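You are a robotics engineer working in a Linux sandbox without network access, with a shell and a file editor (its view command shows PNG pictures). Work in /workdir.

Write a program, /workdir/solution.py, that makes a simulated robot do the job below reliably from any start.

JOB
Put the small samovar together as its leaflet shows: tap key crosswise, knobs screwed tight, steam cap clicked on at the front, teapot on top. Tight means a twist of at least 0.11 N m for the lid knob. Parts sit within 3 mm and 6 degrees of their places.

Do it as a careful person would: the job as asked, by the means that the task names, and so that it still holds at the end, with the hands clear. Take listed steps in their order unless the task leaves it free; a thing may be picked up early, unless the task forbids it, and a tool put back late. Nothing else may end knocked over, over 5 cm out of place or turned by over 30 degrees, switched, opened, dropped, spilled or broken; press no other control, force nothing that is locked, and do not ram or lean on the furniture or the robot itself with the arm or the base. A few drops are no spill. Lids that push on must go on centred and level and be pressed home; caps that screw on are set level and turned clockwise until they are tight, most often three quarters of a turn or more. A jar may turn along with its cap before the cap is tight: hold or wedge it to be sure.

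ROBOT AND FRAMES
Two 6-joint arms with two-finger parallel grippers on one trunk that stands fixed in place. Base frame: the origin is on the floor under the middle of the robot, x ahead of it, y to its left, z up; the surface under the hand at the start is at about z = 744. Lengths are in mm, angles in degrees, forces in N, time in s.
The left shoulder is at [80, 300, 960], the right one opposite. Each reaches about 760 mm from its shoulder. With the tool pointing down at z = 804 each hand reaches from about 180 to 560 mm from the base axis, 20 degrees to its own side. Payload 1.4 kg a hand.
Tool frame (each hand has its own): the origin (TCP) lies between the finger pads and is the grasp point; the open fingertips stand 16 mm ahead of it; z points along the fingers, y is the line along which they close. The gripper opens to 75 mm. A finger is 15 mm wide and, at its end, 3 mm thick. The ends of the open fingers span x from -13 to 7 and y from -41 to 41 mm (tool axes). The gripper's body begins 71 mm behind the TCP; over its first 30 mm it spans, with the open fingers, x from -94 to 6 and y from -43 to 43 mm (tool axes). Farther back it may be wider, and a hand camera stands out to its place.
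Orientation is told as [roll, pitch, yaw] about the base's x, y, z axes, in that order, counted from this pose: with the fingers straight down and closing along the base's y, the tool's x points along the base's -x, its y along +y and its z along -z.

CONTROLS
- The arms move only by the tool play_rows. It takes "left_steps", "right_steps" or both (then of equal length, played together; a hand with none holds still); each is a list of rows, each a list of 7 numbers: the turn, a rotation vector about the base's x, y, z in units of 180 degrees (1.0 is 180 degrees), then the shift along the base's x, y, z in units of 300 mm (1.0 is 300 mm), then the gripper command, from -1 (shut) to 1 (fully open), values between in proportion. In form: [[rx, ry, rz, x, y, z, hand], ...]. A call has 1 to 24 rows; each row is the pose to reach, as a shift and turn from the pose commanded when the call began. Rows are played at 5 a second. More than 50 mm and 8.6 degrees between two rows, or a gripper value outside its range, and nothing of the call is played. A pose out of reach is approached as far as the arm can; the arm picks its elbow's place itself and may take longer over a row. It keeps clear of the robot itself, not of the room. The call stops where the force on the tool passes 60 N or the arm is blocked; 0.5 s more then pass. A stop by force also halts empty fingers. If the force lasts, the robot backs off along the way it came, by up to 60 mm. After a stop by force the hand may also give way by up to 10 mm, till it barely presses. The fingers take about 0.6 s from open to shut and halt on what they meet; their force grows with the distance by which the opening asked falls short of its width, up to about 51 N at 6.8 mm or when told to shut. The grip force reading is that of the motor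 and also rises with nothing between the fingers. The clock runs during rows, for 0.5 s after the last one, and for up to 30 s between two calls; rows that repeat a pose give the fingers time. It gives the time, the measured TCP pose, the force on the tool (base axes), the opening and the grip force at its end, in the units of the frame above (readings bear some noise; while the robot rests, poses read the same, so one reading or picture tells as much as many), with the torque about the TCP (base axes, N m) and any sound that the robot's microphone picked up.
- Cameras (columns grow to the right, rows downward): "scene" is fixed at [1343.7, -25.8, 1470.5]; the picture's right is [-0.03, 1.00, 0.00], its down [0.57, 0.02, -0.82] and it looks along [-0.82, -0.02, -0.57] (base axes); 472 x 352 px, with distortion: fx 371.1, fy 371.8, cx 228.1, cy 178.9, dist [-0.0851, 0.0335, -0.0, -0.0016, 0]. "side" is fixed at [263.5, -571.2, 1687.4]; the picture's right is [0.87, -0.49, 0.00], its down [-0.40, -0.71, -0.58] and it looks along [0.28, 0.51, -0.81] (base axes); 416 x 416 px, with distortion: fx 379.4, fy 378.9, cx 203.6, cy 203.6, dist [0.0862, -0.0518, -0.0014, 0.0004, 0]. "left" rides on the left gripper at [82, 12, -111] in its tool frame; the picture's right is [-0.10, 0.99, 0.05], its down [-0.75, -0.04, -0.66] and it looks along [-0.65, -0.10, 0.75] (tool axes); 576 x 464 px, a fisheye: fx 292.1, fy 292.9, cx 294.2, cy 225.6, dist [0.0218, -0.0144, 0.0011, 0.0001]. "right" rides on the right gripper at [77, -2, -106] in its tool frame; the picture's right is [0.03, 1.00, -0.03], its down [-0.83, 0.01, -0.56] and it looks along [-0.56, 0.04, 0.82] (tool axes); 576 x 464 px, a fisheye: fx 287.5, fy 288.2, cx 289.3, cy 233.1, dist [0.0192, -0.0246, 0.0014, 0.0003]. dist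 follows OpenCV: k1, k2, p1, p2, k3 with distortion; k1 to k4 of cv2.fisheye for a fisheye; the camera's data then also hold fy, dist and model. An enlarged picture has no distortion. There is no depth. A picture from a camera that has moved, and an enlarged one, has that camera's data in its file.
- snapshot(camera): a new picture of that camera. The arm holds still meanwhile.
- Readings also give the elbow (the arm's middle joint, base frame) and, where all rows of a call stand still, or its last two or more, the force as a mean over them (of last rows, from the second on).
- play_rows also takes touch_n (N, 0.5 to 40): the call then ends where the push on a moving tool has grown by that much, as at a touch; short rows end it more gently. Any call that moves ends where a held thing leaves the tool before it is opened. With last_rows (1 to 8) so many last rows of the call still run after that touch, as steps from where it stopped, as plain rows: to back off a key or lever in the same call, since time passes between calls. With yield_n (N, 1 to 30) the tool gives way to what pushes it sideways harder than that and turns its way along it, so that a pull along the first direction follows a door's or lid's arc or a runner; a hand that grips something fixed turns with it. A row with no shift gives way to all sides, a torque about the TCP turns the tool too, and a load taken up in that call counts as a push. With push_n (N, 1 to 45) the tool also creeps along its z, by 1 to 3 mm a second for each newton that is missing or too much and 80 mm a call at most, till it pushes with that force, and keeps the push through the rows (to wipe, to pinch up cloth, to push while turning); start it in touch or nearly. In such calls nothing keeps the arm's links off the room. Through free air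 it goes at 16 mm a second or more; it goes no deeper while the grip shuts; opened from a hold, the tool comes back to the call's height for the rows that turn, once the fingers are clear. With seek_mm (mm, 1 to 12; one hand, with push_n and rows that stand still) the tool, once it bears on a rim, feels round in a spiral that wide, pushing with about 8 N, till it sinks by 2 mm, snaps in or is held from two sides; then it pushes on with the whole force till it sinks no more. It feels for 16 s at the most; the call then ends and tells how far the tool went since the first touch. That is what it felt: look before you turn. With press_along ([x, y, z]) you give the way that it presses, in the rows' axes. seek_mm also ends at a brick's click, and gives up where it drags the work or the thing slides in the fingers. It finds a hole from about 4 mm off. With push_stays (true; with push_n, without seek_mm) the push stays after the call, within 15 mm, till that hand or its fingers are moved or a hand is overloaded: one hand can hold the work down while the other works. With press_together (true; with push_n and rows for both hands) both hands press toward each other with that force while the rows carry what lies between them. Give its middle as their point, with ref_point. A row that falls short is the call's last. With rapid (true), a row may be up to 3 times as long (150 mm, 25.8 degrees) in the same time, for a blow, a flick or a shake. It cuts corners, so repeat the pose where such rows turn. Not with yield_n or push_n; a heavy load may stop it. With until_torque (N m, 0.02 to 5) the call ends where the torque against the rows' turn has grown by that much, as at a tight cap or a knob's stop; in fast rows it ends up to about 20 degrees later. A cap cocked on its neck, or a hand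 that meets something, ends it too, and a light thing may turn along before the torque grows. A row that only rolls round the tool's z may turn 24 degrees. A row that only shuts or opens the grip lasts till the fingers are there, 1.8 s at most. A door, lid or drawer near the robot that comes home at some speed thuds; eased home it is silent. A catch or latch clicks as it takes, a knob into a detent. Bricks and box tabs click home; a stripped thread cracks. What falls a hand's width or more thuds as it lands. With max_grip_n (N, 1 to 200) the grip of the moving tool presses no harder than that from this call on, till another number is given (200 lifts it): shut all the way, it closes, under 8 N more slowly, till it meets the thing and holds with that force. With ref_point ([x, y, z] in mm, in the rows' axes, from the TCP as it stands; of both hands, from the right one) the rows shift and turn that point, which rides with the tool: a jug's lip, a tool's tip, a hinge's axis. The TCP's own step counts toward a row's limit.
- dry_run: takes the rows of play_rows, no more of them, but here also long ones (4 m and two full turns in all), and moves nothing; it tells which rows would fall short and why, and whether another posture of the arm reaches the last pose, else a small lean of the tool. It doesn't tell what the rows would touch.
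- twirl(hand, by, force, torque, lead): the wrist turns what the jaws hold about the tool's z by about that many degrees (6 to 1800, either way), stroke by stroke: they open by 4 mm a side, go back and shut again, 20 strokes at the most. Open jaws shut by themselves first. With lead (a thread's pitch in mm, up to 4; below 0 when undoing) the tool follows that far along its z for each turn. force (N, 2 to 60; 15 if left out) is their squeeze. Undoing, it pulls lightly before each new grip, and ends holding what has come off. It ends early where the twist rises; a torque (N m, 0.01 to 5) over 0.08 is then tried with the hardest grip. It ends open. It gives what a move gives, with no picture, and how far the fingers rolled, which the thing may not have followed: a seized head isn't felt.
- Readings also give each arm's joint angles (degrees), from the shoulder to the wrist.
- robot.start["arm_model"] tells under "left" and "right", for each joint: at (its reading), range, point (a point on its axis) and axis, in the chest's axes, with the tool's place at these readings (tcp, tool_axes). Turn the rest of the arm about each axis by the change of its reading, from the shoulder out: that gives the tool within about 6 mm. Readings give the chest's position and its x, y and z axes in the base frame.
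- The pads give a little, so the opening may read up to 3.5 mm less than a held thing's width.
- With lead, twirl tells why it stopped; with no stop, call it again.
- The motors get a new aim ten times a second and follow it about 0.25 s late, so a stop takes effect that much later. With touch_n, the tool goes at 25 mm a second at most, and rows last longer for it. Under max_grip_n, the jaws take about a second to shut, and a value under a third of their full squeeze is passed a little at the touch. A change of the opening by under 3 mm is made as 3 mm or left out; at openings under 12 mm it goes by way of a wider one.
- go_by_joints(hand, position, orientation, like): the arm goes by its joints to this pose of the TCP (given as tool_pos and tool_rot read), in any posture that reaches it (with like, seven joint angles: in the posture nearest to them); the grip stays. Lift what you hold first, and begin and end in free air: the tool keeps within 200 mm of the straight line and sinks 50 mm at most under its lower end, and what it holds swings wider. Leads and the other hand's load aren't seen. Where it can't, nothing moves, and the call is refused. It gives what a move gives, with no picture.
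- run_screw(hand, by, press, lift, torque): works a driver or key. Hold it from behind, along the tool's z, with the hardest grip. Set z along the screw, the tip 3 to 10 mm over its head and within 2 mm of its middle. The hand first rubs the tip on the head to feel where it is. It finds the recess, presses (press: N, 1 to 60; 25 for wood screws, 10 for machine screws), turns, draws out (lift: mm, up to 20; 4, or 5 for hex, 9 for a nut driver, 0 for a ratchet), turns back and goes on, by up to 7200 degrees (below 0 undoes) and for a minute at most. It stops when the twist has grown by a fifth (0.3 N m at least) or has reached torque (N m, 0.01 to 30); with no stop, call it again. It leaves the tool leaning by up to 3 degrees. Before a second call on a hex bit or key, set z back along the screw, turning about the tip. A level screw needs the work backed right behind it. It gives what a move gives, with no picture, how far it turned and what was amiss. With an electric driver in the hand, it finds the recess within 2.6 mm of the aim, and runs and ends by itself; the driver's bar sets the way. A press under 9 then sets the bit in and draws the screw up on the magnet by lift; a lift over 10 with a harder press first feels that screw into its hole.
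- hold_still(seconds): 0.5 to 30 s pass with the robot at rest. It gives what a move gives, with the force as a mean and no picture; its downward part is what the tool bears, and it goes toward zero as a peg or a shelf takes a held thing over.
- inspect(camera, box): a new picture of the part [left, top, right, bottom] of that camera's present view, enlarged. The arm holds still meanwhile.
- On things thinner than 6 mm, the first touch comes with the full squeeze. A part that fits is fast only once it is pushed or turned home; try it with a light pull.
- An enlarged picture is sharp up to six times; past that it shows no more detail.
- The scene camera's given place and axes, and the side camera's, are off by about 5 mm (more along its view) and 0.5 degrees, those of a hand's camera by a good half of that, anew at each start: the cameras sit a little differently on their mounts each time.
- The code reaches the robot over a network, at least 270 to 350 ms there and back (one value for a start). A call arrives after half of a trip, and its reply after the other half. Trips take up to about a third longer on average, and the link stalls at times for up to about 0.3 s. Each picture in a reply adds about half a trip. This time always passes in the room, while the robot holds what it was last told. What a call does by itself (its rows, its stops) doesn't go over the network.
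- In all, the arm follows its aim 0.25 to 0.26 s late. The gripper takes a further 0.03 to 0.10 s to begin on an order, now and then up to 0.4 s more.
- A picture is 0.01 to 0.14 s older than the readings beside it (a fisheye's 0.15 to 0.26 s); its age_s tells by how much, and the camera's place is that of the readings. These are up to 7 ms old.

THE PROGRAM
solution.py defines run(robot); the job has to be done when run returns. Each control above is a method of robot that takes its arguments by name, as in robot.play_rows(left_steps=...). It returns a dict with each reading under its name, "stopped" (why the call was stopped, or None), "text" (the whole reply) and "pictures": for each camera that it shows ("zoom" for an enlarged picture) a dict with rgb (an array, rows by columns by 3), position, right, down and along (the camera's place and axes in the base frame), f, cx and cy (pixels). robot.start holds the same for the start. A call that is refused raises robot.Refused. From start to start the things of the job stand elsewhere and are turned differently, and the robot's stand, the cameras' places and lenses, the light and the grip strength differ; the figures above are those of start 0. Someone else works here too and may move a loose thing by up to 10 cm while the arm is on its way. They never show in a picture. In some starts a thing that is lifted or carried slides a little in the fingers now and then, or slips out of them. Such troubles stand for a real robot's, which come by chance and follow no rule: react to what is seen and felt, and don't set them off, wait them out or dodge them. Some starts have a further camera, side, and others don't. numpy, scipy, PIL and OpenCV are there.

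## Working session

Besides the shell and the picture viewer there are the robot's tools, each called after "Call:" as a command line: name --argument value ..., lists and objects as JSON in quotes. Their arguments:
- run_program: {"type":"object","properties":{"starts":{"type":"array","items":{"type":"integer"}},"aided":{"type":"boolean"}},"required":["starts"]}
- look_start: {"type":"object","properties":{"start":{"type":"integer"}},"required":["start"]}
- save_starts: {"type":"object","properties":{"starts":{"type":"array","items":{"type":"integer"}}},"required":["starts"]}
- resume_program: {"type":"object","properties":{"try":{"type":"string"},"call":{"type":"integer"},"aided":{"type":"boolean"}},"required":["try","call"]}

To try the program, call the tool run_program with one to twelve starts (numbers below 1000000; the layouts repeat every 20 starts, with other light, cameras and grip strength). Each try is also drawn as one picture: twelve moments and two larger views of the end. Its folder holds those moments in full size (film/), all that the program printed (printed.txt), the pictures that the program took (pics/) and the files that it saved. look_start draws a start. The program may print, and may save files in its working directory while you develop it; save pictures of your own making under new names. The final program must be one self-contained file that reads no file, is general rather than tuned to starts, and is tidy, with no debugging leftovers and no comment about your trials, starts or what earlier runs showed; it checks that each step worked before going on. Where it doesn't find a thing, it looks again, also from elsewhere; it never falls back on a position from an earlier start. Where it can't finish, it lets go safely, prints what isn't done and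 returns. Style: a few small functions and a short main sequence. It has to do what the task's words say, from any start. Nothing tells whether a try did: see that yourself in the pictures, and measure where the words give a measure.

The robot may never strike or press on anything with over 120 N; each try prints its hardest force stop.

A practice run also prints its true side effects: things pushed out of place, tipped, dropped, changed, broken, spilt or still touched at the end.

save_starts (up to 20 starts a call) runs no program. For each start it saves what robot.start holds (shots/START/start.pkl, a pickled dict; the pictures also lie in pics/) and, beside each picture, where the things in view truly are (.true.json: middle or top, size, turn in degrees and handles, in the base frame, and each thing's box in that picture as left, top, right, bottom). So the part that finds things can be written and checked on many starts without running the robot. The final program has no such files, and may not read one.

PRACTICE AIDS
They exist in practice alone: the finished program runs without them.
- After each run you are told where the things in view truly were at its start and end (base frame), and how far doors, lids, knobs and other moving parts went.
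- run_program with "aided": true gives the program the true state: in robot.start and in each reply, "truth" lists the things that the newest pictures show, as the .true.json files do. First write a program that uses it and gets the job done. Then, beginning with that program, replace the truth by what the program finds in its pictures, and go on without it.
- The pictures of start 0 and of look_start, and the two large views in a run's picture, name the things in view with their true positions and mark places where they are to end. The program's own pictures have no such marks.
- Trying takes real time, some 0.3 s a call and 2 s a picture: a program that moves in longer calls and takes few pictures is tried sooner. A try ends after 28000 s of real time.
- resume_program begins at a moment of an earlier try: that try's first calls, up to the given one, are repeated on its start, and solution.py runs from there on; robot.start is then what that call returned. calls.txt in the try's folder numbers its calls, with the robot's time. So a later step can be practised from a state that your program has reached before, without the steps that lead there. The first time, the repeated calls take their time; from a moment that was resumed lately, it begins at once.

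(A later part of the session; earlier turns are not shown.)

```bash
cd /workdir && cat src/g_sight.py
```

```text
# ---------------------------------------------------------------- finding things

FAIR, GOOD = 0.25, 0.42


def in_sight(picture, points):
    """The pixels of some points, and which of the points the picture shows."""
    pixels = picture.project(points)
    seen = ((pixels > 0) & (pixels < picture.size - 1)).all(1)
    for shape, place in picture.blockers:
        seen[seen] = ~shape.hides(apply(inv(place), points[seen]), apply(inv(place), picture.pose[:3, 3]))
    return np.round(pixels).astype(int), seen


def tinted(picture, thing, pixels):
    return TINTS[thing.tint](*picture.rgb[pixels[:, 1], pixels[:, 0]].T.astype(float))


def likeness(picture, thing, T):
    """From 0 to 1: how much of a thing would be in sight at this pose, and how far the picture has its colour there."""
    centre = apply(T, thing.shape.centre)
    if norm(centre - picture.pose[:3, 3]) > 500 and any(norm(centre - place) < 15 for place in thing.not_at):
        return 0.0
    pixels, seen = in_sight(picture, apply(T, thing.shape.core.skin))
    return min(tinted(picture, thing, pixels[seen]).sum() / len(seen) / 0.7, 1.0)


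def resting_spread(T, height=0.8):
    """How far the pose of a thing that rests on the table may be from one that was guessed."""
    return [30, 30, height, 1.5, 1.5, 30] if T[2, 2] > 0.99 else [30, 30, max(height, 2.5), 10, 10, 20]


def search(bench, picture, thing, middle, reach, height=0.8):
    """The best fit of a thing that rests, in any of its ways, within reach of a point of the table."""
    picture, shape = bench.blocked(picture, thing), bench.figure(thing)
    cell = max(0.14 * norm(picture.pose[:3, 3] - middle), shape.radius)
    count = int(np.ceil(2 * reach / cell))
    steps = (np.arange(count) - (count - 1) / 2) * 2 * reach / count
    places = [np.r_[middle[:2] + [x, y], bench.level + BOARD_TOP * bool(thing.grips)] for x in steps for y in steps]
    best = Fit(np.eye(4))
    for tilt in thing.tilts:
        period = 360 if tilt else 0 if shape.marks else thing.period
        guesses = [thing.resting(tilt, turn, place) for place in places for turn in np.arange(0, period or 1, 15)]
        starts = []
        for T, _ in candidates(picture, shape.core, guesses, 1.2 * reach / count, level=True)[:200]:
            if len(starts) < 8 and likeness(picture, thing, T) > 0.5:
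                starts.append(2 * [bench.grounded(thing, T, picture.pose[:3, 3])])
        fit = locate([picture], shape, starts, lambda T: resting_spread(T, height), 180,
                     lambda f: f.match * likeness(picture, thing, f.pose))
        fit.match *= likeness(picture, thing, fit.pose)
        best = max(best, fit, key=lambda f: f.match)
    return best


def view_of(bench, camera, point, radius):
    """An enlarged picture from a fixed camera."""
    lens = bench.fixed[camera]
    picture = enlarge(bench.robot, camera, lens, apply(inv(lens.pose), point), radius)
    picture.pose[:3, 3], picture.blockers = lens.pose[:3, 3], [(TRUNK, np.eye(4))]
    return picture


def find_samovar(bench):
    """Finds the samovar, and with it the table's height. The fixed cameras' places are made to agree on it."""
    fits, middle, first = {}, np.array([460.0, -50.0, bench.level + 60]), bench.body.pose is None
    height = 12 if first else 0.8
    for camera in bench.fixed:
        rough = search(bench, view_of(bench, camera, middle, 360), bench.body, middle, 270, height)
        if rough.match > 0.1:
            place = apply(rough.pose, BODY.core.centre)
            fits[camera] = search(bench, view_of(bench, camera, place, 150), bench.body, place, 50, height)
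    best = max(fits.values(), key=lambda f: f.match, default=Fit(np.eye(4)))
    if best.match > FAIR:
        bench.update(bench.body, upright(best.pose, BODY))
    elif first:
        raise Trouble("the samovar is not to be seen")
    if first:
        bench.level = best.pose[2, 3]
        for camera, fit in fits.items():
            bench.fixed[camera].pose[:3, 3] += gap(fit.pose, best.pose)[:3] * (fit.match > FAIR)


def find_board(bench, board, side):
    """Finds the blue board on one side of the samovar by its colour, then by its edges."""
    middle = np.r_[bench.body.pose[:2, 3] + [0, 300 * side], bench.level + BOARD_TOP]
    steps = np.arange(-260, 261, 4.0)
    grid = middle + np.array([(x, y, 0) for y in steps for x in steps])
    votes, pictures = np.zeros(len(grid), np.float32), []
    for camera in bench.fixed:
        pictures.append(bench.blocked(view_of(bench, camera, middle, 300), board))
        pixels, seen = in_sight(pictures[-1], grid)
        votes[seen] += tinted(pictures[-1], board, pixels[seen]) - 0.25
    found = []
    for turn in range(-180, 0, 3):
        inside = (abs(apply(spin(-turn), grid - middle)[:, :2]) < [102, 135]).all(1)
        scores = cv2.filter2D(votes.reshape(len(steps), -1), -1, np.float32(inside).reshape(len(steps), -1),
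                              borderType=cv2.BORDER_CONSTANT)
        found.append((scores.max(), turn, scores.argmax()))
    _, turn, k = max(found)
    T = pose(rot(turn * UP), grid[k] - BOARD_TOP * UP)
    board.pose = refine(pictures[:1], board.shape, T, T, [5, 5, 0.5, 0.2, 0.2, 2], (3, 2, 1.5, 1)).pose


def upright(T, shape):
    """A pose stood upright about the shape's middle."""
    return about(apply(T, shape.centre), rotvec(swing(T[:3, 2], UP))) @ T


def see(bench, arm, thing, reach=8.0, turns=0, detail=None, anchor=True):
    """Looks at a standing thing with a hand's camera. With anchor that puts the hand's pose right, else the thing's.

    reach and turns tell how far it may be from where it is thought to be; detail is a ball to enlarge as well.
    """
    shape, standing = bench.figure(thing), thing.pose[2, 2] > 0.98
    pictures = [bench.blocked(arm.look(thing.centre, 0.9 * shape.radius + reach), thing)]
    twists = (0,) if standing or not turns else (0, -14, 14, 166, 180, 194)
    guesses = [about(thing.centre, twist * UP) @ thing.pose for twist in twists]
    spread = np.r_[np.full(3, reach), 3, 3, 5] if standing else np.r_[np.full(3, reach), 3 + np.full(3, min(turns, 7))]
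    fit, before = fit_near(pictures[0], shape, guesses, reach, spread, turns * standing), arm.pose
    if fit.match < FAIR:
        return fit
    if detail:
        pictures.append(bench.blocked(arm.look(apply(fit.pose @ inv(thing.pose), detail[0]), detail[1]), thing))
        fit = refine(pictures, shape, explore(pictures, shape, fit.pose, fit.pose, spread, 2.5), fit.pose, spread, (1.5, 1.0), 400)
    if standing:
        doubt = np.linalg.inv(fit.information + np.diag(1 / spread ** 2))[3:5, 3:5]
        arm.learn_level(fit.pose[:3, 2], 6 * doubt + 0.15 * np.eye(2))
        for picture in pictures:
            picture.move(arm.pose @ inv(before))
        T = arm.pose @ inv(before) @ fit.pose
        fit = refine(pictures, shape, T, upright(T, shape), [reach, reach, reach, 0.3, 0.3, 5], (1.5, 1.0), 400)
    step = anchor * (apply(thing.pose, shape.core.centre) - apply(fit.pose, shape.core.centre))
    if norm(arm.offset + step) > 40 or arm.knows_errors and norm(step[:2]) > 18:  # it is the thing that has moved
        moving = bench.body if thing.seated else thing
        bench.update(moving, shift(*-step[:2]) @ moving.pose)
        step[:2] = 0
    arm.offset = arm.offset + step
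    bench.update(thing, thing.unspun(shift(*step) @ fit.pose, thing.pose))
    return fit


def spot(bench, arm, thing, reach, turns, detail=None):
    """Sees a part of the samovar, and looks farther round if it is not where it was."""
    if see(bench, arm, thing, reach, turns, detail).match < FAIR and see(bench, arm, thing, 45, 30, detail).match < FAIR:
        raise Trouble(f"the {thing.name} is not where it was")


def see_held(bench, arm, reach=3.0):
    """Looks at the thing in a hand and notes how it sits between the fingers."""
    thing, tool = arm.held, arm.pose
    picture = bench.blocked(arm.look(apply(tool @ arm.hold, thing.shape.centre), 0.9 * thing.shape.radius + reach + 4), thing)
    axes = np.kron(np.eye(2), tool[:3, :3])
    spread = axes @ np.diag([reach, 1.5, reach, 2, 4 + reach / 2, 2]) ** 2 @ axes.T
    pivots = (0, -10, 10) if reach > 5 else (0,)
    fit = fit_near(picture, thing.shape, [tool @ pose(rot([0, a, 0])) @ arm.hold for a in pivots], reach, spread, 12)
    if fit.match > FAIR:
        arm.hold = thing.unspun(inv(arm.pose) @ fit.pose, arm.hold)
    return fit


def find(bench, thing):
    """Finds a loose part with the fixed cameras: where it was last, or by its board."""
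    best = Fit(np.eye(4))
    for place, camera in itertools.product([thing.home.pose[:3, 3], *thing.last_near], bench.fixed):
        place = np.r_[place[:2], bench.level]
        if (camera, *place) not in bench.views:
            bench.views[(camera, *place)] = view_of(bench, camera, place, 200)
        best = max(best, search(bench, bench.views[(camera, *place)], thing, place, 175), key=lambda f: f.match)
        if best.match > GOOD:
            break
    if best.match > (GOOD if thing.sure else FAIR):
        thing.pose, thing.sure = best.pose, best.match > GOOD
    return best


def find_nearby(bench, arm, thing, place, reach):
    """Looks for a loose part near a place with a hand's camera. Tells whether it is there."""
    place = np.r_[place[:2], bench.level + BOARD_TOP]
    fit = search(bench, arm.look(place, reach + thing.shape.radius), thing, place, reach, 5)
    if fit.match > GOOD - 0.07:
        thing.pose = fit.pose
    return thing.pose is fit.pose


def survey(bench):
    """Finds everything on the table, the large things first."""
    bench.views.clear()
    find_samovar(bench)
    for board, side in zip(bench.boards, (1, -1)):
        find_board(bench, board, side)
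    for thing in sorted(bench.parts, key=lambda t: -t.shape.radius):
        if not thing.seated and not bench.holder(thing):
            find(bench, thing)
```

```bash
cd /workdir && cat src/h_steps.py
```

```text
# ---------------------------------------------------------------- handling

TIGHT = 0.11  # N m
THREAD = 1080  # about as many degrees take a knob down its stud


def parking(arm):
    return aimed(65 * arm.side, 25, [230, 630 * arm.side, 1060])


def make_way(arm):
    """Takes an arm from its starting pose up and out of the cameras' view."""
    up = aimed(heading(arm.pose[:3, 3] - arm.base), 25, [*arm.pose[:2, 3], 1060])
    arm.follow(glide([arm.pose, up, aimed(30 * arm.side, 25, [370, 480 * arm.side, 1060]), parking(arm)], arm.base), 45)


def travel(bench, arm, goal):
    """Takes a hand to a goal by a clear way."""
    arm.follow(route(bench, arm, goal), 40)


def parked(arm):
    return norm(gap(arm.pose, parking(arm))[:3]) < 60


def park(bench, arm):
    if not parked(arm):
        travel(bench, arm, parking(arm))


def get_bearings(bench, arm):
    """Learns an arm's errors from a look at the samovar, before it goes near anything."""
    base = bench.body.pose[:3, 3]
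    for turn in (25, -20):
        bearing = heading(base - arm.base) + turn
        tools = np.array([aimed(bearing, 35, base + rot(bearing * UP) @ [-back, 0, 290]) for back in range(120, 400, 10)])
        travel(bench, arm, tools[np.minimum(posture(arm.base, tools)[0], 6).argmax()])
        if arm.finger_match < 0.33:
            arm.find_fingers()
        if see(bench, arm, bench.body, 45, 180).match > FAIR:
            arm.knows_errors = True


def take_hold(arm, thing, tool, width):
    """Shuts the fingers on a thing, at a tool pose close by."""
    if not arm.settle(tool, 1.0):
        raise Trouble("the fingers have met something")
    hold = inv(arm.pose) @ thing.pose
    arm.set_grip(0, max_grip_n=thing.squeeze)
    if abs(arm.opening + 1.5 - width) > 3.5:
        arm.set_grip(width + PLAY)
        raise Trouble("the fingers have missed it")
    arm.held, arm.hold, arm.width = thing, hold, width


def lookout(bench, place):
    """The arm and the tool pose that give the clearest view of a place on the table."""
    options, obstacles = [], bench.obstacles(with_boards=False)
    for arm in bench.arms:
        tools = np.array([aimed(heading(place - arm.base) + turn, lean, place) @ shift(-18, 0, -172)
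                          for turn in range(-80, 81, 20) for lean in range(-30, 51, 10)])
        sight = place + np.linspace(0.15, 0.9, 12)[:, None] * ((tools @ arm.mount)[:, None, :3, 3] - place)
        room = np.minimum(posture(arm.base, tools)[0], clearance(bench, arm, tools, WIDE_OPEN, obstacles)[:, 0] - 15)
        merit = room + 0.3 * distance_of(sight, np.zeros(12), obstacles) - 20 * tools[:, 2, 2] - norm(place - arm.base) / 50
        options += [(m, arm, tool) for m, tool in zip(merit[room > 4], tools[room > 4])]
    return max(options, key=lambda option: option[0], default=(0, None, None))[1:]


def call_up(bench, arm):
    """Gets an arm ready for work, and the other one out of its way."""
    park(bench, bench.arms[arm is bench.arms[0]])
    if not arm.knows_errors:
        get_bearings(bench, arm)


def seek(bench, thing):
    """Looks for a missing part with the hands' cameras, in the likeliest places first."""
    hints = [*thing.last_near, thing.home.pose[:3, 3]]
    places = [np.r_[hints[0][:2] + [x, y], bench.level] for x in range(-360, 361, 120) for y in range(-600, 601, 120)]
    places.sort(key=lambda place: min(norm((place - hint)[:2]) for hint in hints))
    for place in [p for p in places if 170 < p[0] < 720 and norm((p - bench.body.pose[:3, 3])[:2]) > 45][:14]:
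        arm, tool = lookout(bench, place)
        if arm:
            call_up(bench, arm)
            travel(bench, arm, tool)
            if find_nearby(bench, arm, thing, place, 90):
                return
    raise Trouble("it is nowhere to be seen")


def make_out(bench, arm, thing, reach):
    """Finds a part with the camera of a hand that has come for it."""
    if thing.seated:
        misfit(bench, arm, thing, reach)
    elif see(bench, arm, thing, reach, 180).match < FAIR:
        if not any(find_nearby(bench, arm, thing, thing.centre, wider) for wider in (45, 120)):
            thing.not_at.append(thing.centre)
            thing.lose(thing.centre)
            raise Trouble("it is not where it was")
    thing.sure = True


def misfit(bench, arm, thing, reach=15.0):
    """Looks at a seated part and at what it sits on. Gives the angle by which it is turned from its place."""
    spot(bench, arm, thing.parent, reach, 25)
    looks = [(6, 25), (15, 180)][not thing.sure:]
    if not any(see(bench, arm, thing, *look, anchor=False).match > FAIR for look in looks):
        if not thing.sure:
            thing.lose(thing.centre)
        thing.sure = False
        raise Trouble("it is not to be seen on its seat")
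    error, fast = gap(thing.goal, thing.pose), thing.done or thing.rest and thing.sure
    if norm(error[:3]) > 6 + thing.rest and not fast:
        thing.seated, thing.sure = False, True
        raise Trouble("it does not sit in its place")
    return wrap(error[5], thing.period) if thing.period else 0


def approach(bench, thing, planner):
    """Brings a hand, with open fingers, just short of the grasp that a planner picks. Gives the planner's move."""
    for reach in (25, 15, 15, 15, 15):
        move, expected = planner(bench, thing), thing.pose
        if move.cost > 50:
            raise Trouble("no grasp is in reach")
        arm = move.arm
        call_up(bench, arm)
        travel(bench, arm, vantage(thing.pose @ move.grasp, move.width))
        arm.set_grip(move.width + PLAY)
        make_out(bench, arm, thing, reach)
        if norm(gap(expected, thing.pose)) < 5:
            break
    else:
        raise Trouble("it does not lie still")
    travel(bench, arm, backed_off(thing.pose @ move.grasp, move.width, 26))
    arm.settle(backed_off(thing.pose @ move.grasp, move.width, 22), 2.0)
    if see(bench, arm, thing).match < FAIR:
        raise Trouble("it is not to be seen from close by")
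    arm.creep(backed_off(thing.pose @ move.grasp, move.width, 20))
    return move


def pick(bench, thing):
    """Takes a part up for its next move, and gives that move."""
    move = approach(bench, thing, plan)
    take_hold(move.arm, thing, thing.pose @ move.grasp, move.width)
    thing.seated = False
    move.arm.move(raised(move.arm.pose, 32))
    see_held(bench, move.arm, 6)
    return move


def placing(bench, arm, goal, rise, skews=(0,)):
    """The pose, of all that look like a goal or are skewed from it, in which the held thing is easiest to set down."""
    goals = np.array([[goal @ spin(skew + turn) for turn in range(0, 360, arm.held.period or 5)] for skew in skews])
    costs = [awkwardness(bench, arm, arm.held, alike[0], alike @ inv(arm.hold), arm.width, rise) + SKEW_COST * bool(skew)
             for skew, alike in zip(skews, goals)]
    return goals.reshape(-1, 4, 4)[np.argmin(costs)]


def let_go(bench, arm):
    """Takes back any push and opens the fingers."""
    thing = arm.held
    if not thing.seated:
        thing.pose = arm.pose @ arm.hold
    arm.ease()
    arm.held = None
    arm.set_grip(arm.width + PLAY)


def release(bench, arm):
    """Lets go of the held thing and draws the hand back."""
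    if arm.held:
        let_go(bench, arm)
    arm.creep(arm.pose, backed_off(arm.pose, arm.width, 30), vantage(arm.pose, arm.width))


def set_down(bench, arm, goal):
    """Sets the held thing down for a new grasp."""
    goal = placing(bench, arm, goal, 30)
    travel(bench, arm, raised(goal, 25) @ inv(arm.hold))
    see_held(bench, arm, 6)
    arm.settle(raised(goal, 10) @ inv(arm.hold), 1.2)
    arm.lower(goal @ inv(arm.hold), 12)
    release(bench, arm)


def line_up(bench, arm):
    """Brings the held part just over its seat. Gives the pose that it is to have there."""
    thing = arm.held
    turn = inv(thing.goal) @ placing(bench, arm, thing.goal, thing.depth + 25, thing.skews)

    def over(height):
        return raised(thing.goal @ turn, thing.depth + height) @ inv(arm.hold)

    travel(bench, arm, over(30))
    for reach, turns in [(20, 10)] + 3 * [(5, 0)]:
        if see_held(bench, arm, 8).match < FAIR and see_held(bench, arm, 15).match < FAIR:
            raise Trouble("it is not to be seen between the fingers")
        spot(bench, arm, thing.parent, reach, turns, (thing.goal[:3, 3] + thing.depth * UP, 35))
        in_line = reach == 5 and norm(gap(arm.pose, over(7))[:2]) < 2.5
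        arm.settle(over(7), 0.7 if in_line else 1.2)
        if in_line:
            break
    return thing.goal @ turn


def sink(arm, tool):
    """Lowers the held part till the tool is at a pose, rubbing it round where it is held up. Gives the height left."""
    left, before = arm.lower(tool), np.inf
    while 2.5 < left < before - 1.5:
        arm.rub(raised(tool, left), 2.5)
        left, before = gap(tool, arm.pose)[2], left
        if left < before - 1.5:
            left = arm.lower(tool)
    if left < 4 and not arm.held.loose_fit:
        arm.rub(tool, 0)
    return gap(tool, arm.pose)[2]


def insert(bench, arm):
    """Sets the held part into its seat, as far as it goes without force."""
    thing = arm.held
    for attempt, distance in enumerate((0, 0, 1.5, 1.5, 1.5, 2.5, 2.5, 2.5)):
        aside = shift(*(rot(137.5 * attempt * UP) @ [distance, 0, 0]))
        goal = raised(line_up(bench, arm), thing.rest)
        left = sink(arm, aside @ goal @ inv(arm.hold))
        if left < 2.5:
            thing.pose, thing.seated = goal, True
            return
        arm.move(raised(arm.pose, max(thing.depth - thing.rest - left, 0) + 14))
    raise Trouble("it does not go into its seat")


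def seat(bench, thing):
    """Takes a loose part to its seat, by way of stopovers if need be. Gives the arm that has set it there."""
    if thing.pose is None:
        seek(bench, thing)
    for _ in range(4):
        if not bench.holder(thing):
            move = pick(bench, thing)
            if move.stopover is not None:
                set_down(bench, move.arm, move.stopover)
    arm = bench.holder(thing)
    if not arm:
        raise Trouble("no grasp suits its seat")
    insert(bench, arm)
    release(bench, arm)
    return arm


def stroke(bench, arm, sweep, drift):
    """Turns the held knob clockwise and leads it back by its drift. Near the thread's end it goes in short steps and
    presses the samovar to the table. Tells whether the twist has stayed over TIGHT."""
    knob, start = arm.held, arm.pose
    angle, excess = 0, 0.0
    while angle < sweep + 10 * (excess > 0):
        free = THREAD - 30 - knob.turned
        step = min(free, sweep - angle) if free > 0 else 4 if excess else 8
        arm.creep(*[shift(*(-drift * a / sweep)) @ about(knob.centre, -a * UP) @ start for a in range(angle, angle + step + 1, 2)],
                  push=steadying(bench, knob, 7 if free > 0 else 18))
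        angle, knob.turned = angle + step, knob.turned + step
        excess = max(excess + arm.twist - TIGHT, 0) * (free <= 0)
        if excess > 0.15:
            return True
    return False


def screw_tight(bench, knob):
    """Turns a knob that sits on its stud, stroke by stroke, till it is tight. Gives the arm."""
    move = approach(bench, knob, plan_strokes)
    arm, place = move.arm, knob.centre
    while knob.turned < 2 * THREAD:
        take_hold(arm, knob, knob.pose @ move.grasp, move.width)
        knob.tight = stroke(bench, arm, move.sweep, (knob.centre - place)[:2])
        if knob.tight:
            release(bench, arm)
            return arm
        let_go(bench, arm)
        arm.follow([about(knob.centre, -a * UP) @ knob.pose @ move.grasp for a in range(move.sweep, -1, -5)], 9)
        if see(bench, arm, knob, anchor=False).match < FAIR:
            raise Trouble("it is not to be seen on its stud")
    knob.turned, knob.sure = THREAD, False
    raise Trouble("it does not come tight")


def press_home(bench, cap):
    """Presses the steam cap onto its vent, harder and harder till it clicks. Gives the arm.

    The grip slackens along with the push, so that the fingers cannot prise the cap off again.
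    """
    move = approach(bench, cap, plan_press)
    arm = move.arm
    take_hold(arm, cap, cap.pose @ move.grasp, move.width)
    tool, force = raised(arm.pose, -2), 0
    while force < 8 or not bench.clicked and force < 60 and arm.load < 46:
        force += 4
        arm.play(arm.rows([tool], 4, steadying(bench, cap, force)))
    for force in range(force - 4, -1, -4):
        arm.play(arm.rows([tool], 4, steadying(bench, cap, force)), max_grip_n=force + 4)
    release(bench, arm)
    if not bench.clicked:
        raise Trouble("it has not clicked on")
    cap.pose = cap.goal
    return arm


def straighten(bench, thing, turn):
    """Turns a seated part about its axis. Gives the arm."""
    move = approach(bench, thing, partial(plan_turn, turn=turn))
    take_hold(move.arm, thing, thing.pose @ move.grasp, move.width)
    move.arm.settle(about(thing.pose[:3, 3], turn * UP) @ move.arm.pose, 1.0)
    bench.update(thing, thing.pose @ spin(turn))
    release(bench, move.arm)
    return move.arm


def sweep_round(bench, key):
    """Turns the seated key farther than a hand can turn with it: one finger pushes a wing along. Gives the arm."""
    move = approach(bench, key, plan_sweep)
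    arm, tool, wing = move.arm, key.pose @ move.grasp, key.pose[:3, 0]
    across, ahead = tool[:3, 1], np.cross(tool[:3, 1], UP)
    aside = -7.5 * across * np.sign(across @ (wing * (wing @ ahead) + 0.3 * bench.body.pose[:3, 1]))
    start = shift(*(aside - 26 * ahead)) @ tool
    arm.creep(raised(start, 20))
    arm.set_grip(25)
    arm.settle(start, 1.0)
    arm.creep(shift(*(aside + 4 * ahead)) @ tool)
    key.pose = key.pose @ spin(gap(key.pose, key.goal)[5])
    take_hold(arm, key, tool, 6)
    release(bench, arm)
    return arm


def check_seat(bench, arm, thing):
    """Makes sure that a part sits in its place, and turns it straight if need be. Gives the arm that is at it."""
    for _ in range(8):
        turn = misfit(bench, arm, thing)
        if abs(turn) < thing.turn_tolerance:
            bench.update(thing, thing.goal @ spin(turn))
            return arm
        far_off = thing is bench.key and abs(turn) > 45
        arm = sweep_round(bench, thing) if far_off else straighten(bench, thing, -np.clip(turn, -35, 35))
    raise Trouble("it does not sit straight")


def install(bench, thing):
    """Puts a part in its place, makes it fast and checks it."""
    arm = None if thing.seated else seat(bench, thing)
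    if thing in bench.knobs and not thing.tight:
        arm = screw_tight(bench, thing)
    if thing is bench.cap and not bench.clicked:
        arm = press_home(bench, thing)
    arm = check_seat(bench, arm or approach(bench, thing, plan_turn).arm, thing)
    if thing in (bench.knobs[1], bench.cap):
        check_seat(bench, arm, bench.lid)


def withdraw(bench, arm):
    """Frees a hand from what it is at, and takes it out of the way."""
    for attempt in range(4):
        with contextlib.suppress(Trouble, bench.robot.Refused):
            if parked(arm):
                return
            if attempt % 2 or arm.held and not arm.held.seated:
                arm.move(raised(arm.pose, arm.held.depth + 15 if arm.held else 40))
            elif attempt == 0:
                release(bench, arm)
            park(bench, arm)


def persist(bench, thing):
    """Installs a part. After any trouble the hands withdraw, and everything is looked for anew."""
    while not thing.done:
        try:
            install(bench, thing)
            thing.done = True
        except (Trouble, bench.robot.Refused) as trouble:
            print(f"{thing.name}: {trouble}")
            thing.failures += 1
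            if thing.failures > 6:
                raise
            for arm in bench.arms:
                withdraw(bench, arm)
            survey(bench)


def finish(bench):
    """Puts back what a hand still holds, takes the hands clear and tells what is not done."""
    for arm in bench.arms:
        with contextlib.suppress(Trouble, bench.robot.Refused):
            if arm.held and not arm.held.seated:
                set_down(bench, arm, arm.held.pose)
        withdraw(bench, arm)
    missing = [thing.name for thing in bench.parts if not thing.done]
    print("Not done: " + ", ".join(missing) if missing else "The samovar is put together.")


def run(robot):
    bench = Bench(robot)
    try:
        for arm in bench.arms:
            make_way(arm)
        survey(bench)
        for thing in bench.parts:
            persist(bench, thing)
    except (Trouble, robot.Refused) as trouble:
        print(f"Giving up: {trouble}")
    finish(bench)
```

```bash
cd /workdir && cat src/c_vision.py
```

```text
# ---------------------------------------------------------------- pictures

class Lens:
    """A camera's data: turns points in the camera's axes into pixels."""

    def __init__(self, data):
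        u, _, v = np.linalg.svd(np.array([data["right"], data["down"], data["along"]], float).T)
        self.pose = pose(u @ v, data["position"])
        self.focal = np.array([data["f"], data.get("fy", data["f"])])
        self.middle = np.array([data["cx"], data["cy"]])
        self.size = np.array(data["rgb"].shape[1::-1])
        self.model, self.dist = data.get("model"), data.get("dist")

    def pixels(self, points):
        if self.model == "fisheye":
            r = norm(points[..., :2], axis=-1, keepdims=True) + 1e-9
            angle = np.arctan2(r, points[..., 2:])
            flat = points[..., :2] / r * angle * np.polyval([*self.dist[3::-1], 1], np.minimum(angle, 1.5) ** 2)
        else:
            flat = points[..., :2] / np.maximum(points[..., 2:], 1e-3)
            if self.model == "radial":
                r2 = np.minimum((flat ** 2).sum(-1, keepdims=True), 1)
                flat = flat * (1 + self.dist[0] * r2 + self.dist[1] * r2 ** 2)
        return flat * self.focal + self.middle


class Picture(Lens):
    """An enlarged picture. Its pose is the camera's in the frame in which things are fitted."""

    def __init__(self, data):
        super().__init__(data)
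        self.rgb = data["rgb"]
        self.blockers, self.riders = [], 0
        self._fields = {}

    def project(self, points):
        return self.pixels(apply(inv(self.pose), points))

    def move(self, change):
        """Moves the camera, and with it the first blockers, which ride on its hand."""
        self.pose = change @ self.pose
        self.blockers = [(shape, change @ T if k < self.riders else T) for k, (shape, T) in enumerate(self.blockers)]

    def rays(self, pixels):
        flat = (np.asarray(pixels, float) - self.middle) / self.focal
        return unit(np.concatenate([flat, np.ones_like(flat[..., :1])], -1)) @ self.pose[:3, :3].T

    def scale(self, point):
        """Pixels to the millimetre at a point."""
        return self.focal[0] / max(apply(inv(self.pose), point)[2], 1)

    @cached_property
    def tones(self):
        return 20 * np.sqrt(self.rgb.astype(np.float32) + 12)

    @cached_property
    def smooth(self):
        return cv2.GaussianBlur(self.tones, (0, 0), 0.9)

    def field(self, step):
        """How clear an edge is at each pixel and which way it runs, as a doubled angle, in a picture step times smaller."""
        if step not in self._fields:
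            small = cv2.GaussianBlur(self.tones, (0, 0), 0.5 + 0.6 * step)[::step, ::step]
            gx, gy = cv2.Sobel(small, -1, 1, 0) / 8, cv2.Sobel(small, -1, 0, 1) / 8
            xx, yy, xy = (cv2.GaussianBlur((a * b).sum(2), (0, 0), 0.6) for a, b in ((gx, gx), (gy, gy), (gx, gy)))
            around = cv2.dilate(xx + yy, np.ones((5, 5), np.uint8))
            self._fields[step] = np.dstack([xx - yy, 2 * xy]) / (0.6 * (xx + yy) + 0.4 * around + 12)[..., None]
        return self._fields[step]


def outline(picture, shape, T, count=300):
    """About count evenly spread points on the lines of a shape that show in a picture, and the lines' directions."""
    eye = apply(inv(T), picture.pose[:3, 3])
    e = shape.edges
    view = eye - (e[:, :3] + e[:, 3:6]) / 2
    faces = ((e[:, 6:9] * view).sum(1) > 0).astype(int) + ((e[:, 9:12] * view).sum(1) > 0)
    rows = np.flatnonzero(np.where(faces == 2, e[:, 13], (faces == 1) * e[:, 12]))
    ends = picture.project(apply(T, e[rows, :6].reshape(-1, 2, 3)))
    length = norm(np.diff(np.clip(ends, -20, picture.size + 20), axis=1)[:, 0], axis=1)
    length *= ((ends.max(1) > 0) & (ends.min(1) < picture.size)).all(1)
    total = np.cumsum(length)
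    if not len(total) or total[-1] < 10:
        return np.zeros((0, 3)), np.zeros((0, 3))
    marks = np.arange(0.5, total[-1], max(total[-1] / count / 1.5, 2.0))
    k = np.searchsorted(total, marks)
    a, b = e[rows[k], :3], e[rows[k], 3:6]
    points = b + (a - b) * ((total[k] - marks) / length[k])[:, None]
    pixels = picture.project(apply(T, points))
    keep = ((pixels > 3) & (pixels < picture.size - 4)).all(1)
    for other, place in [(shape, T), *picture.blockers]:
        if keep.any():
            keep[keep] = ~other.hides(apply(inv(place) @ T, points[keep]), apply(inv(place), picture.pose[:3, 3]))
    return points[keep], unit(b - a)[keep]


def normals(picture, T, points, ways):
    """Where outline points lie in a picture, and the outline's normals there."""
    pixels = picture.project(apply(T, points))
    along = unit(picture.project(apply(T, points + 0.1 * ways)) - pixels)
    return pixels, along[:, ::-1] * [1, -1]


def edges_across(picture, pixels, across, reach):
    """The offsets along each normal, and at each offset how clear an edge peaks there and just where."""
    offsets = np.arange(-reach - 2, reach + 3)
    grid = (pixels[:, None] + offsets[:, None] * across[:, None]).astype(np.float32)
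    along = (across[:, None, ::-1] * [1, -1]).astype(np.float32)
    strips = [cv2.remap(picture.smooth, grid + s * along, None, cv2.INTER_LINEAR, borderMode=cv2.BORDER_REPLICATE)
              for s in (-2, 0, 2)]
    strip = sum(strips) / 3
    slope = norm(strip[:, 2:] - strip[:, :-2], axis=2) / 2
    sideways = norm(strips[2] - strips[0], axis=2)[:, 2:-2] / 4
    before, peak, after = slope[:, :-2], slope[:, 1:-1], slope[:, 2:]
    clear = peak ** 2 / (peak ** 2 + 6 + 6 * sideways ** 2) * ((peak >= before) & (peak > after) & (peak > 1))
    return offsets[2:-2] + 0.5 * (after - before) / np.maximum(2 * peak - before - after, 1e-3) * (clear > 0), clear


def slopes(picture, T, points, pixels, across):
    """By how many pixels each part of a step would move the outline points along their normals."""
    world = apply(T, points)
    slope = np.stack([((picture.project(world + 0.01 * e) - pixels) * across).sum(1) / 0.01 for e in np.eye(3)], 1)
    return np.c_[slope, np.radians(np.cross(world - T[:3, 3], slope))]


def trust_in(clear, off, width):
    return clear / (1 + (off / width) ** 2) ** 2


def pull(picture, T, points, ways, width):
    """For each outline point: how far off its likeliest edge lies, how far to trust that, and how a step would move it."""
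    pixels, across = normals(picture, T, points, ways)
    offsets, clear = edges_across(picture, pixels, across, int(2.5 * width) + 1)
    likely = trust_in(clear, offsets, width)
    best = np.arange(len(points)), likely.argmax(1)
    return offsets[best], likely[best], slopes(picture, T, points, pixels, across)


class Fit:
    """A fitted pose, how well the outline matches (0 to 1), how many points it has and how closely they fix the pose."""

    def __init__(self, T, match=0.0, points=0, information=np.zeros((6, 6))):
        self.pose, self.match, self.points, self.information = T, match, points, information


def firmness(spread):
    return np.diag(1 / np.square(spread)) if np.ndim(spread) == 1 else np.linalg.inv(spread)


def explore(pictures, shape, T, prior, spread, scatter):
    """The best of many quick fits that begin at poses round T, with outlines scattered by about so many pixels."""
    reach, stiffness, tables = int(6 * scatter) + 4, firmness(spread), []
    for picture in pictures:
        points, ways = outline(picture, shape, T, 320 // len(pictures))
        if len(points) > 5:
            pixels, across = normals(picture, T, points, ways)
            tables.append((*edges_across(picture, pixels, across, reach), slopes(picture, T, points, pixels, across)))
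    if not tables:
        return T
    offsets, clear, slope = map(np.concatenate, zip(*tables))
    each, grid, squares = np.arange(len(slope)), np.arange(-reach, reach + 1), slope[:, :, None] * slope[:, None]
    steps = np.random.default_rng(0).multivariate_normal(np.zeros(6), np.linalg.inv(squares.mean(0) / scatter ** 2 + stiffness), 120)
    steps *= np.linspace(0, 1, len(steps))[:, None] ** 0.3
    for width in np.geomspace(0.7 * scatter + 0.6, 1.3, 3):
        likeliest = (clear[:, None] * np.float32(trust_in(1, grid - grid[:, None], width))).argmax(2)
        for _ in range(3):
            at = steps @ slope.T
            edge = each, likeliest[each, np.clip(np.round(at).astype(int) + reach, 0, 2 * reach)]
            off, strain = offsets[edge] - at, gap(T, prior) - steps
            trust = trust_in(clear[edge], off, width)
            weight = trust / (2.5 * width) ** 2
            steps += np.linalg.solve(np.tensordot(weight, squares, 1) + stiffness, ((weight * off) @ slope + strain @ stiffness)[..., None])[..., 0]
    return moved(T, steps[(trust.mean(1) - 0.003 * (strain @ stiffness * strain).sum(1)).argmax()])


def refine(pictures, shape, T, prior, spread, widths=(4, 2.5, 1.5, 1.0), count=300):
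    """Moves a pose till the shape's outline lies on the pictures' edges; spread tells how far prior may be off."""
    stiffness = firmness(spread)
    for width in widths:
        lines = [(p, *outline(p, shape, T, count)) for p in pictures]
        lines = [line for line in lines if len(line[1]) > 5]
        if not lines:
            return Fit(T)
        for _ in range(4):
            off, trust, slope = map(np.concatenate, zip(*(pull(p, T, points, ways, width) for p, points, ways in lines)))
            weighted = slope.T * trust / (2.5 * width) ** 2
            information = weighted @ slope
            T = moved(T, np.linalg.solve(information + stiffness, weighted @ off + stiffness @ gap(T, prior)))
    return Fit(T, trust.mean(), len(trust), information)


def slide(picture, shape, T, reach, grain):
    """Slides a shape's outline over a picture by up to reach mm, in steps of about grain mm.

    Gives the score of every shift, and a function that tells which pixel the shape's centre has after a shift.
    """
    centre = apply(T, shape.centre)
    step = int(np.clip(round(grain * picture.scale(centre)), 1, 8))
    r = int(np.clip(reach * picture.scale(centre), step, picture.size.max()) / step)
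    points, ways = outline(picture, shape, T, 110)
    scores = np.zeros((2 * r + 1, 2 * r + 1), np.float32)
    if len(points) > 12:
        pixels, across = normals(picture, T, points, ways)
        field = picture.field(step)
        first, second = (np.pad(field[..., k], r + 1) for k in (0, 1))
        for (u, v), (x, y) in zip(np.round(pixels / step).astype(int) + 1, across.astype(np.float32)):
            window = slice(v, v + 2 * r + 1), slice(u, u + 2 * r + 1)
            scores += first[window] * (x * x - y * y) + second[window] * (2 * x * y)
        scores /= len(points) + 8
    return scores, picture.project(centre) + step * (np.moveaxis(np.indices(scores.shape)[::-1], 0, -1) - r)


def peaks(scores, count):
    """The places of the highest local maxima."""
    rows, columns = np.nonzero((scores >= cv2.dilate(scores, np.ones((5, 5), np.uint8))) & (scores > 0))
    order = np.argsort(-scores[rows, columns])[:count]
    return list(zip(rows[order], columns[order]))


def best_turn(picture, shape, T, turns):
    """Turns a pose about its own axis, within a range, till the shape's marks lie on the picture's edges."""
    def score(turn):
        points, ways = outline(picture, shape.marks, T @ spin(turn), 70)
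        return pull(picture, T @ spin(turn), points, ways, 2.5)[1].sum() / (len(points) + 10) if len(points) else 0

    def merit(U):
        points, ways = outline(picture, shape.marks, U, 3000)
        favour = 1.25 if abs(gap(T, U)[5]) < 6 else 1
        return favour * (pull(picture, U, points, ways, 1.0)[1] - 0.15).sum() if len(points) else 0

    step = np.clip(np.degrees(4 / picture.scale(T[:3, 3]) / shape.radius), 0.8, 3)
    angles = np.arange(-turns, turns, step)
    tops = [T @ spin(angles[k]) for _, k in peaks(np.array([[score(a) for a in angles]], np.float32), 10 if turns > 30 else 4)]
    return max([refine([picture], shape, U, U, [2, 2, 2, 1, 1, 2], (2, 1.2)).pose for U in [T] + tops], key=merit)


def candidates(picture, shape, guesses, reach, level):
    """Poses near the guessed ones at which the outline may lie, each with its guess, the likeliest first.

    With level, they keep the guesses' heights; else their distances from the camera.
    """
    found, eye = [], picture.pose[:3, 3]
    for T in guesses:
        scores, pixels = slide(picture, shape, T, reach, shape.radius / 40)
        line = apply(T, shape.centre) - eye
        for place in peaks(scores, 3):
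            ray = picture.rays(pixels[place])
            turn = swing(line, ray)
            change = shift(*(ray * line[2] / ray[2] - line)) if level else pose(turn, eye - turn @ eye)
            found.append((scores[place], change @ T, change @ T if level else T))
    found.sort(key=lambda f: -f[0])
    return [(start, guess) for score, start, guess in found if score > 0.5 * found[0][0]]


def locate(pictures, shape, starts, spread, turns=0, merit=lambda fit: fit.match * fit.points / (fit.points + 10)):
    """The best fit of a shape from some candidates; spread gives how far a guess may be off."""
    fits = [(refine(pictures[:1], shape.core if turns > 30 else shape, start, guess, spread(guess), (5, 3, 2), 160), guess)
            for start, guess in starts]
    if not fits:
        return Fit(np.eye(4))
    best, guess = max(fits, key=lambda f: merit(f[0]))
    scatter = np.clip(0.02 * shape.radius * pictures[0].scale(best.pose[:3, 3]), 1.5, 5)
    T = rough = explore(pictures[:1], shape.core if turns > 30 else shape, best.pose, guess, spread(guess), scatter)
    if shape.marks and turns:
        T = best_turn(pictures[0], shape, rough, turns)
        guess = guess @ spin(gap(rough, T)[5])
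    T = explore(pictures, shape, T, guess, spread(guess), max(scatter / 2, 1.5))
    return refine(pictures, shape, T, guess, spread(guess), (1.5, 1.0), 400)


def fit_near(picture, shape, guesses, reach, spread, turns=0, grain=0.05):
    """The best fit of a shape within reach of any guessed pose; grain is the share by which its distance is varied."""
    line = apply(guesses[0], shape.centre) - picture.pose[:3, 3]
    count = int(0.7 * reach / (grain * norm(line)))
    guesses = [shift(*(grain * k * line)) @ T for T in guesses for k in range(-count, count + 1)]
    starts = candidates(picture, shape.core if turns > 30 else shape, guesses, reach, level=False)
    return locate([picture], shape, starts[:6], lambda _: spread, turns)


def enlarge(robot, camera, lens, point, radius):
    """An enlarged picture of a ball, whose middle is given in the camera's axes."""
    sideways = unit(np.cross([0, 1, 0], point))
    rim = lens.pixels(point + radius * np.array([sideways, -sideways, *np.outer([1, -1], unit(np.cross(point, sideways)))]))
    half = np.clip((rim.max(0) - rim.min(0)) / 2, lens.size.min() / 14, lens.size.min() * 0.4)
    middle = np.clip((rim.max(0) + rim.min(0)) / 2, half, lens.size - half)
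    corners = np.round(np.r_[middle - half, middle + half]).astype(int).tolist()
    return Picture(robot.inspect(camera=camera, box=corners)["pictures"]["zoom"])
```

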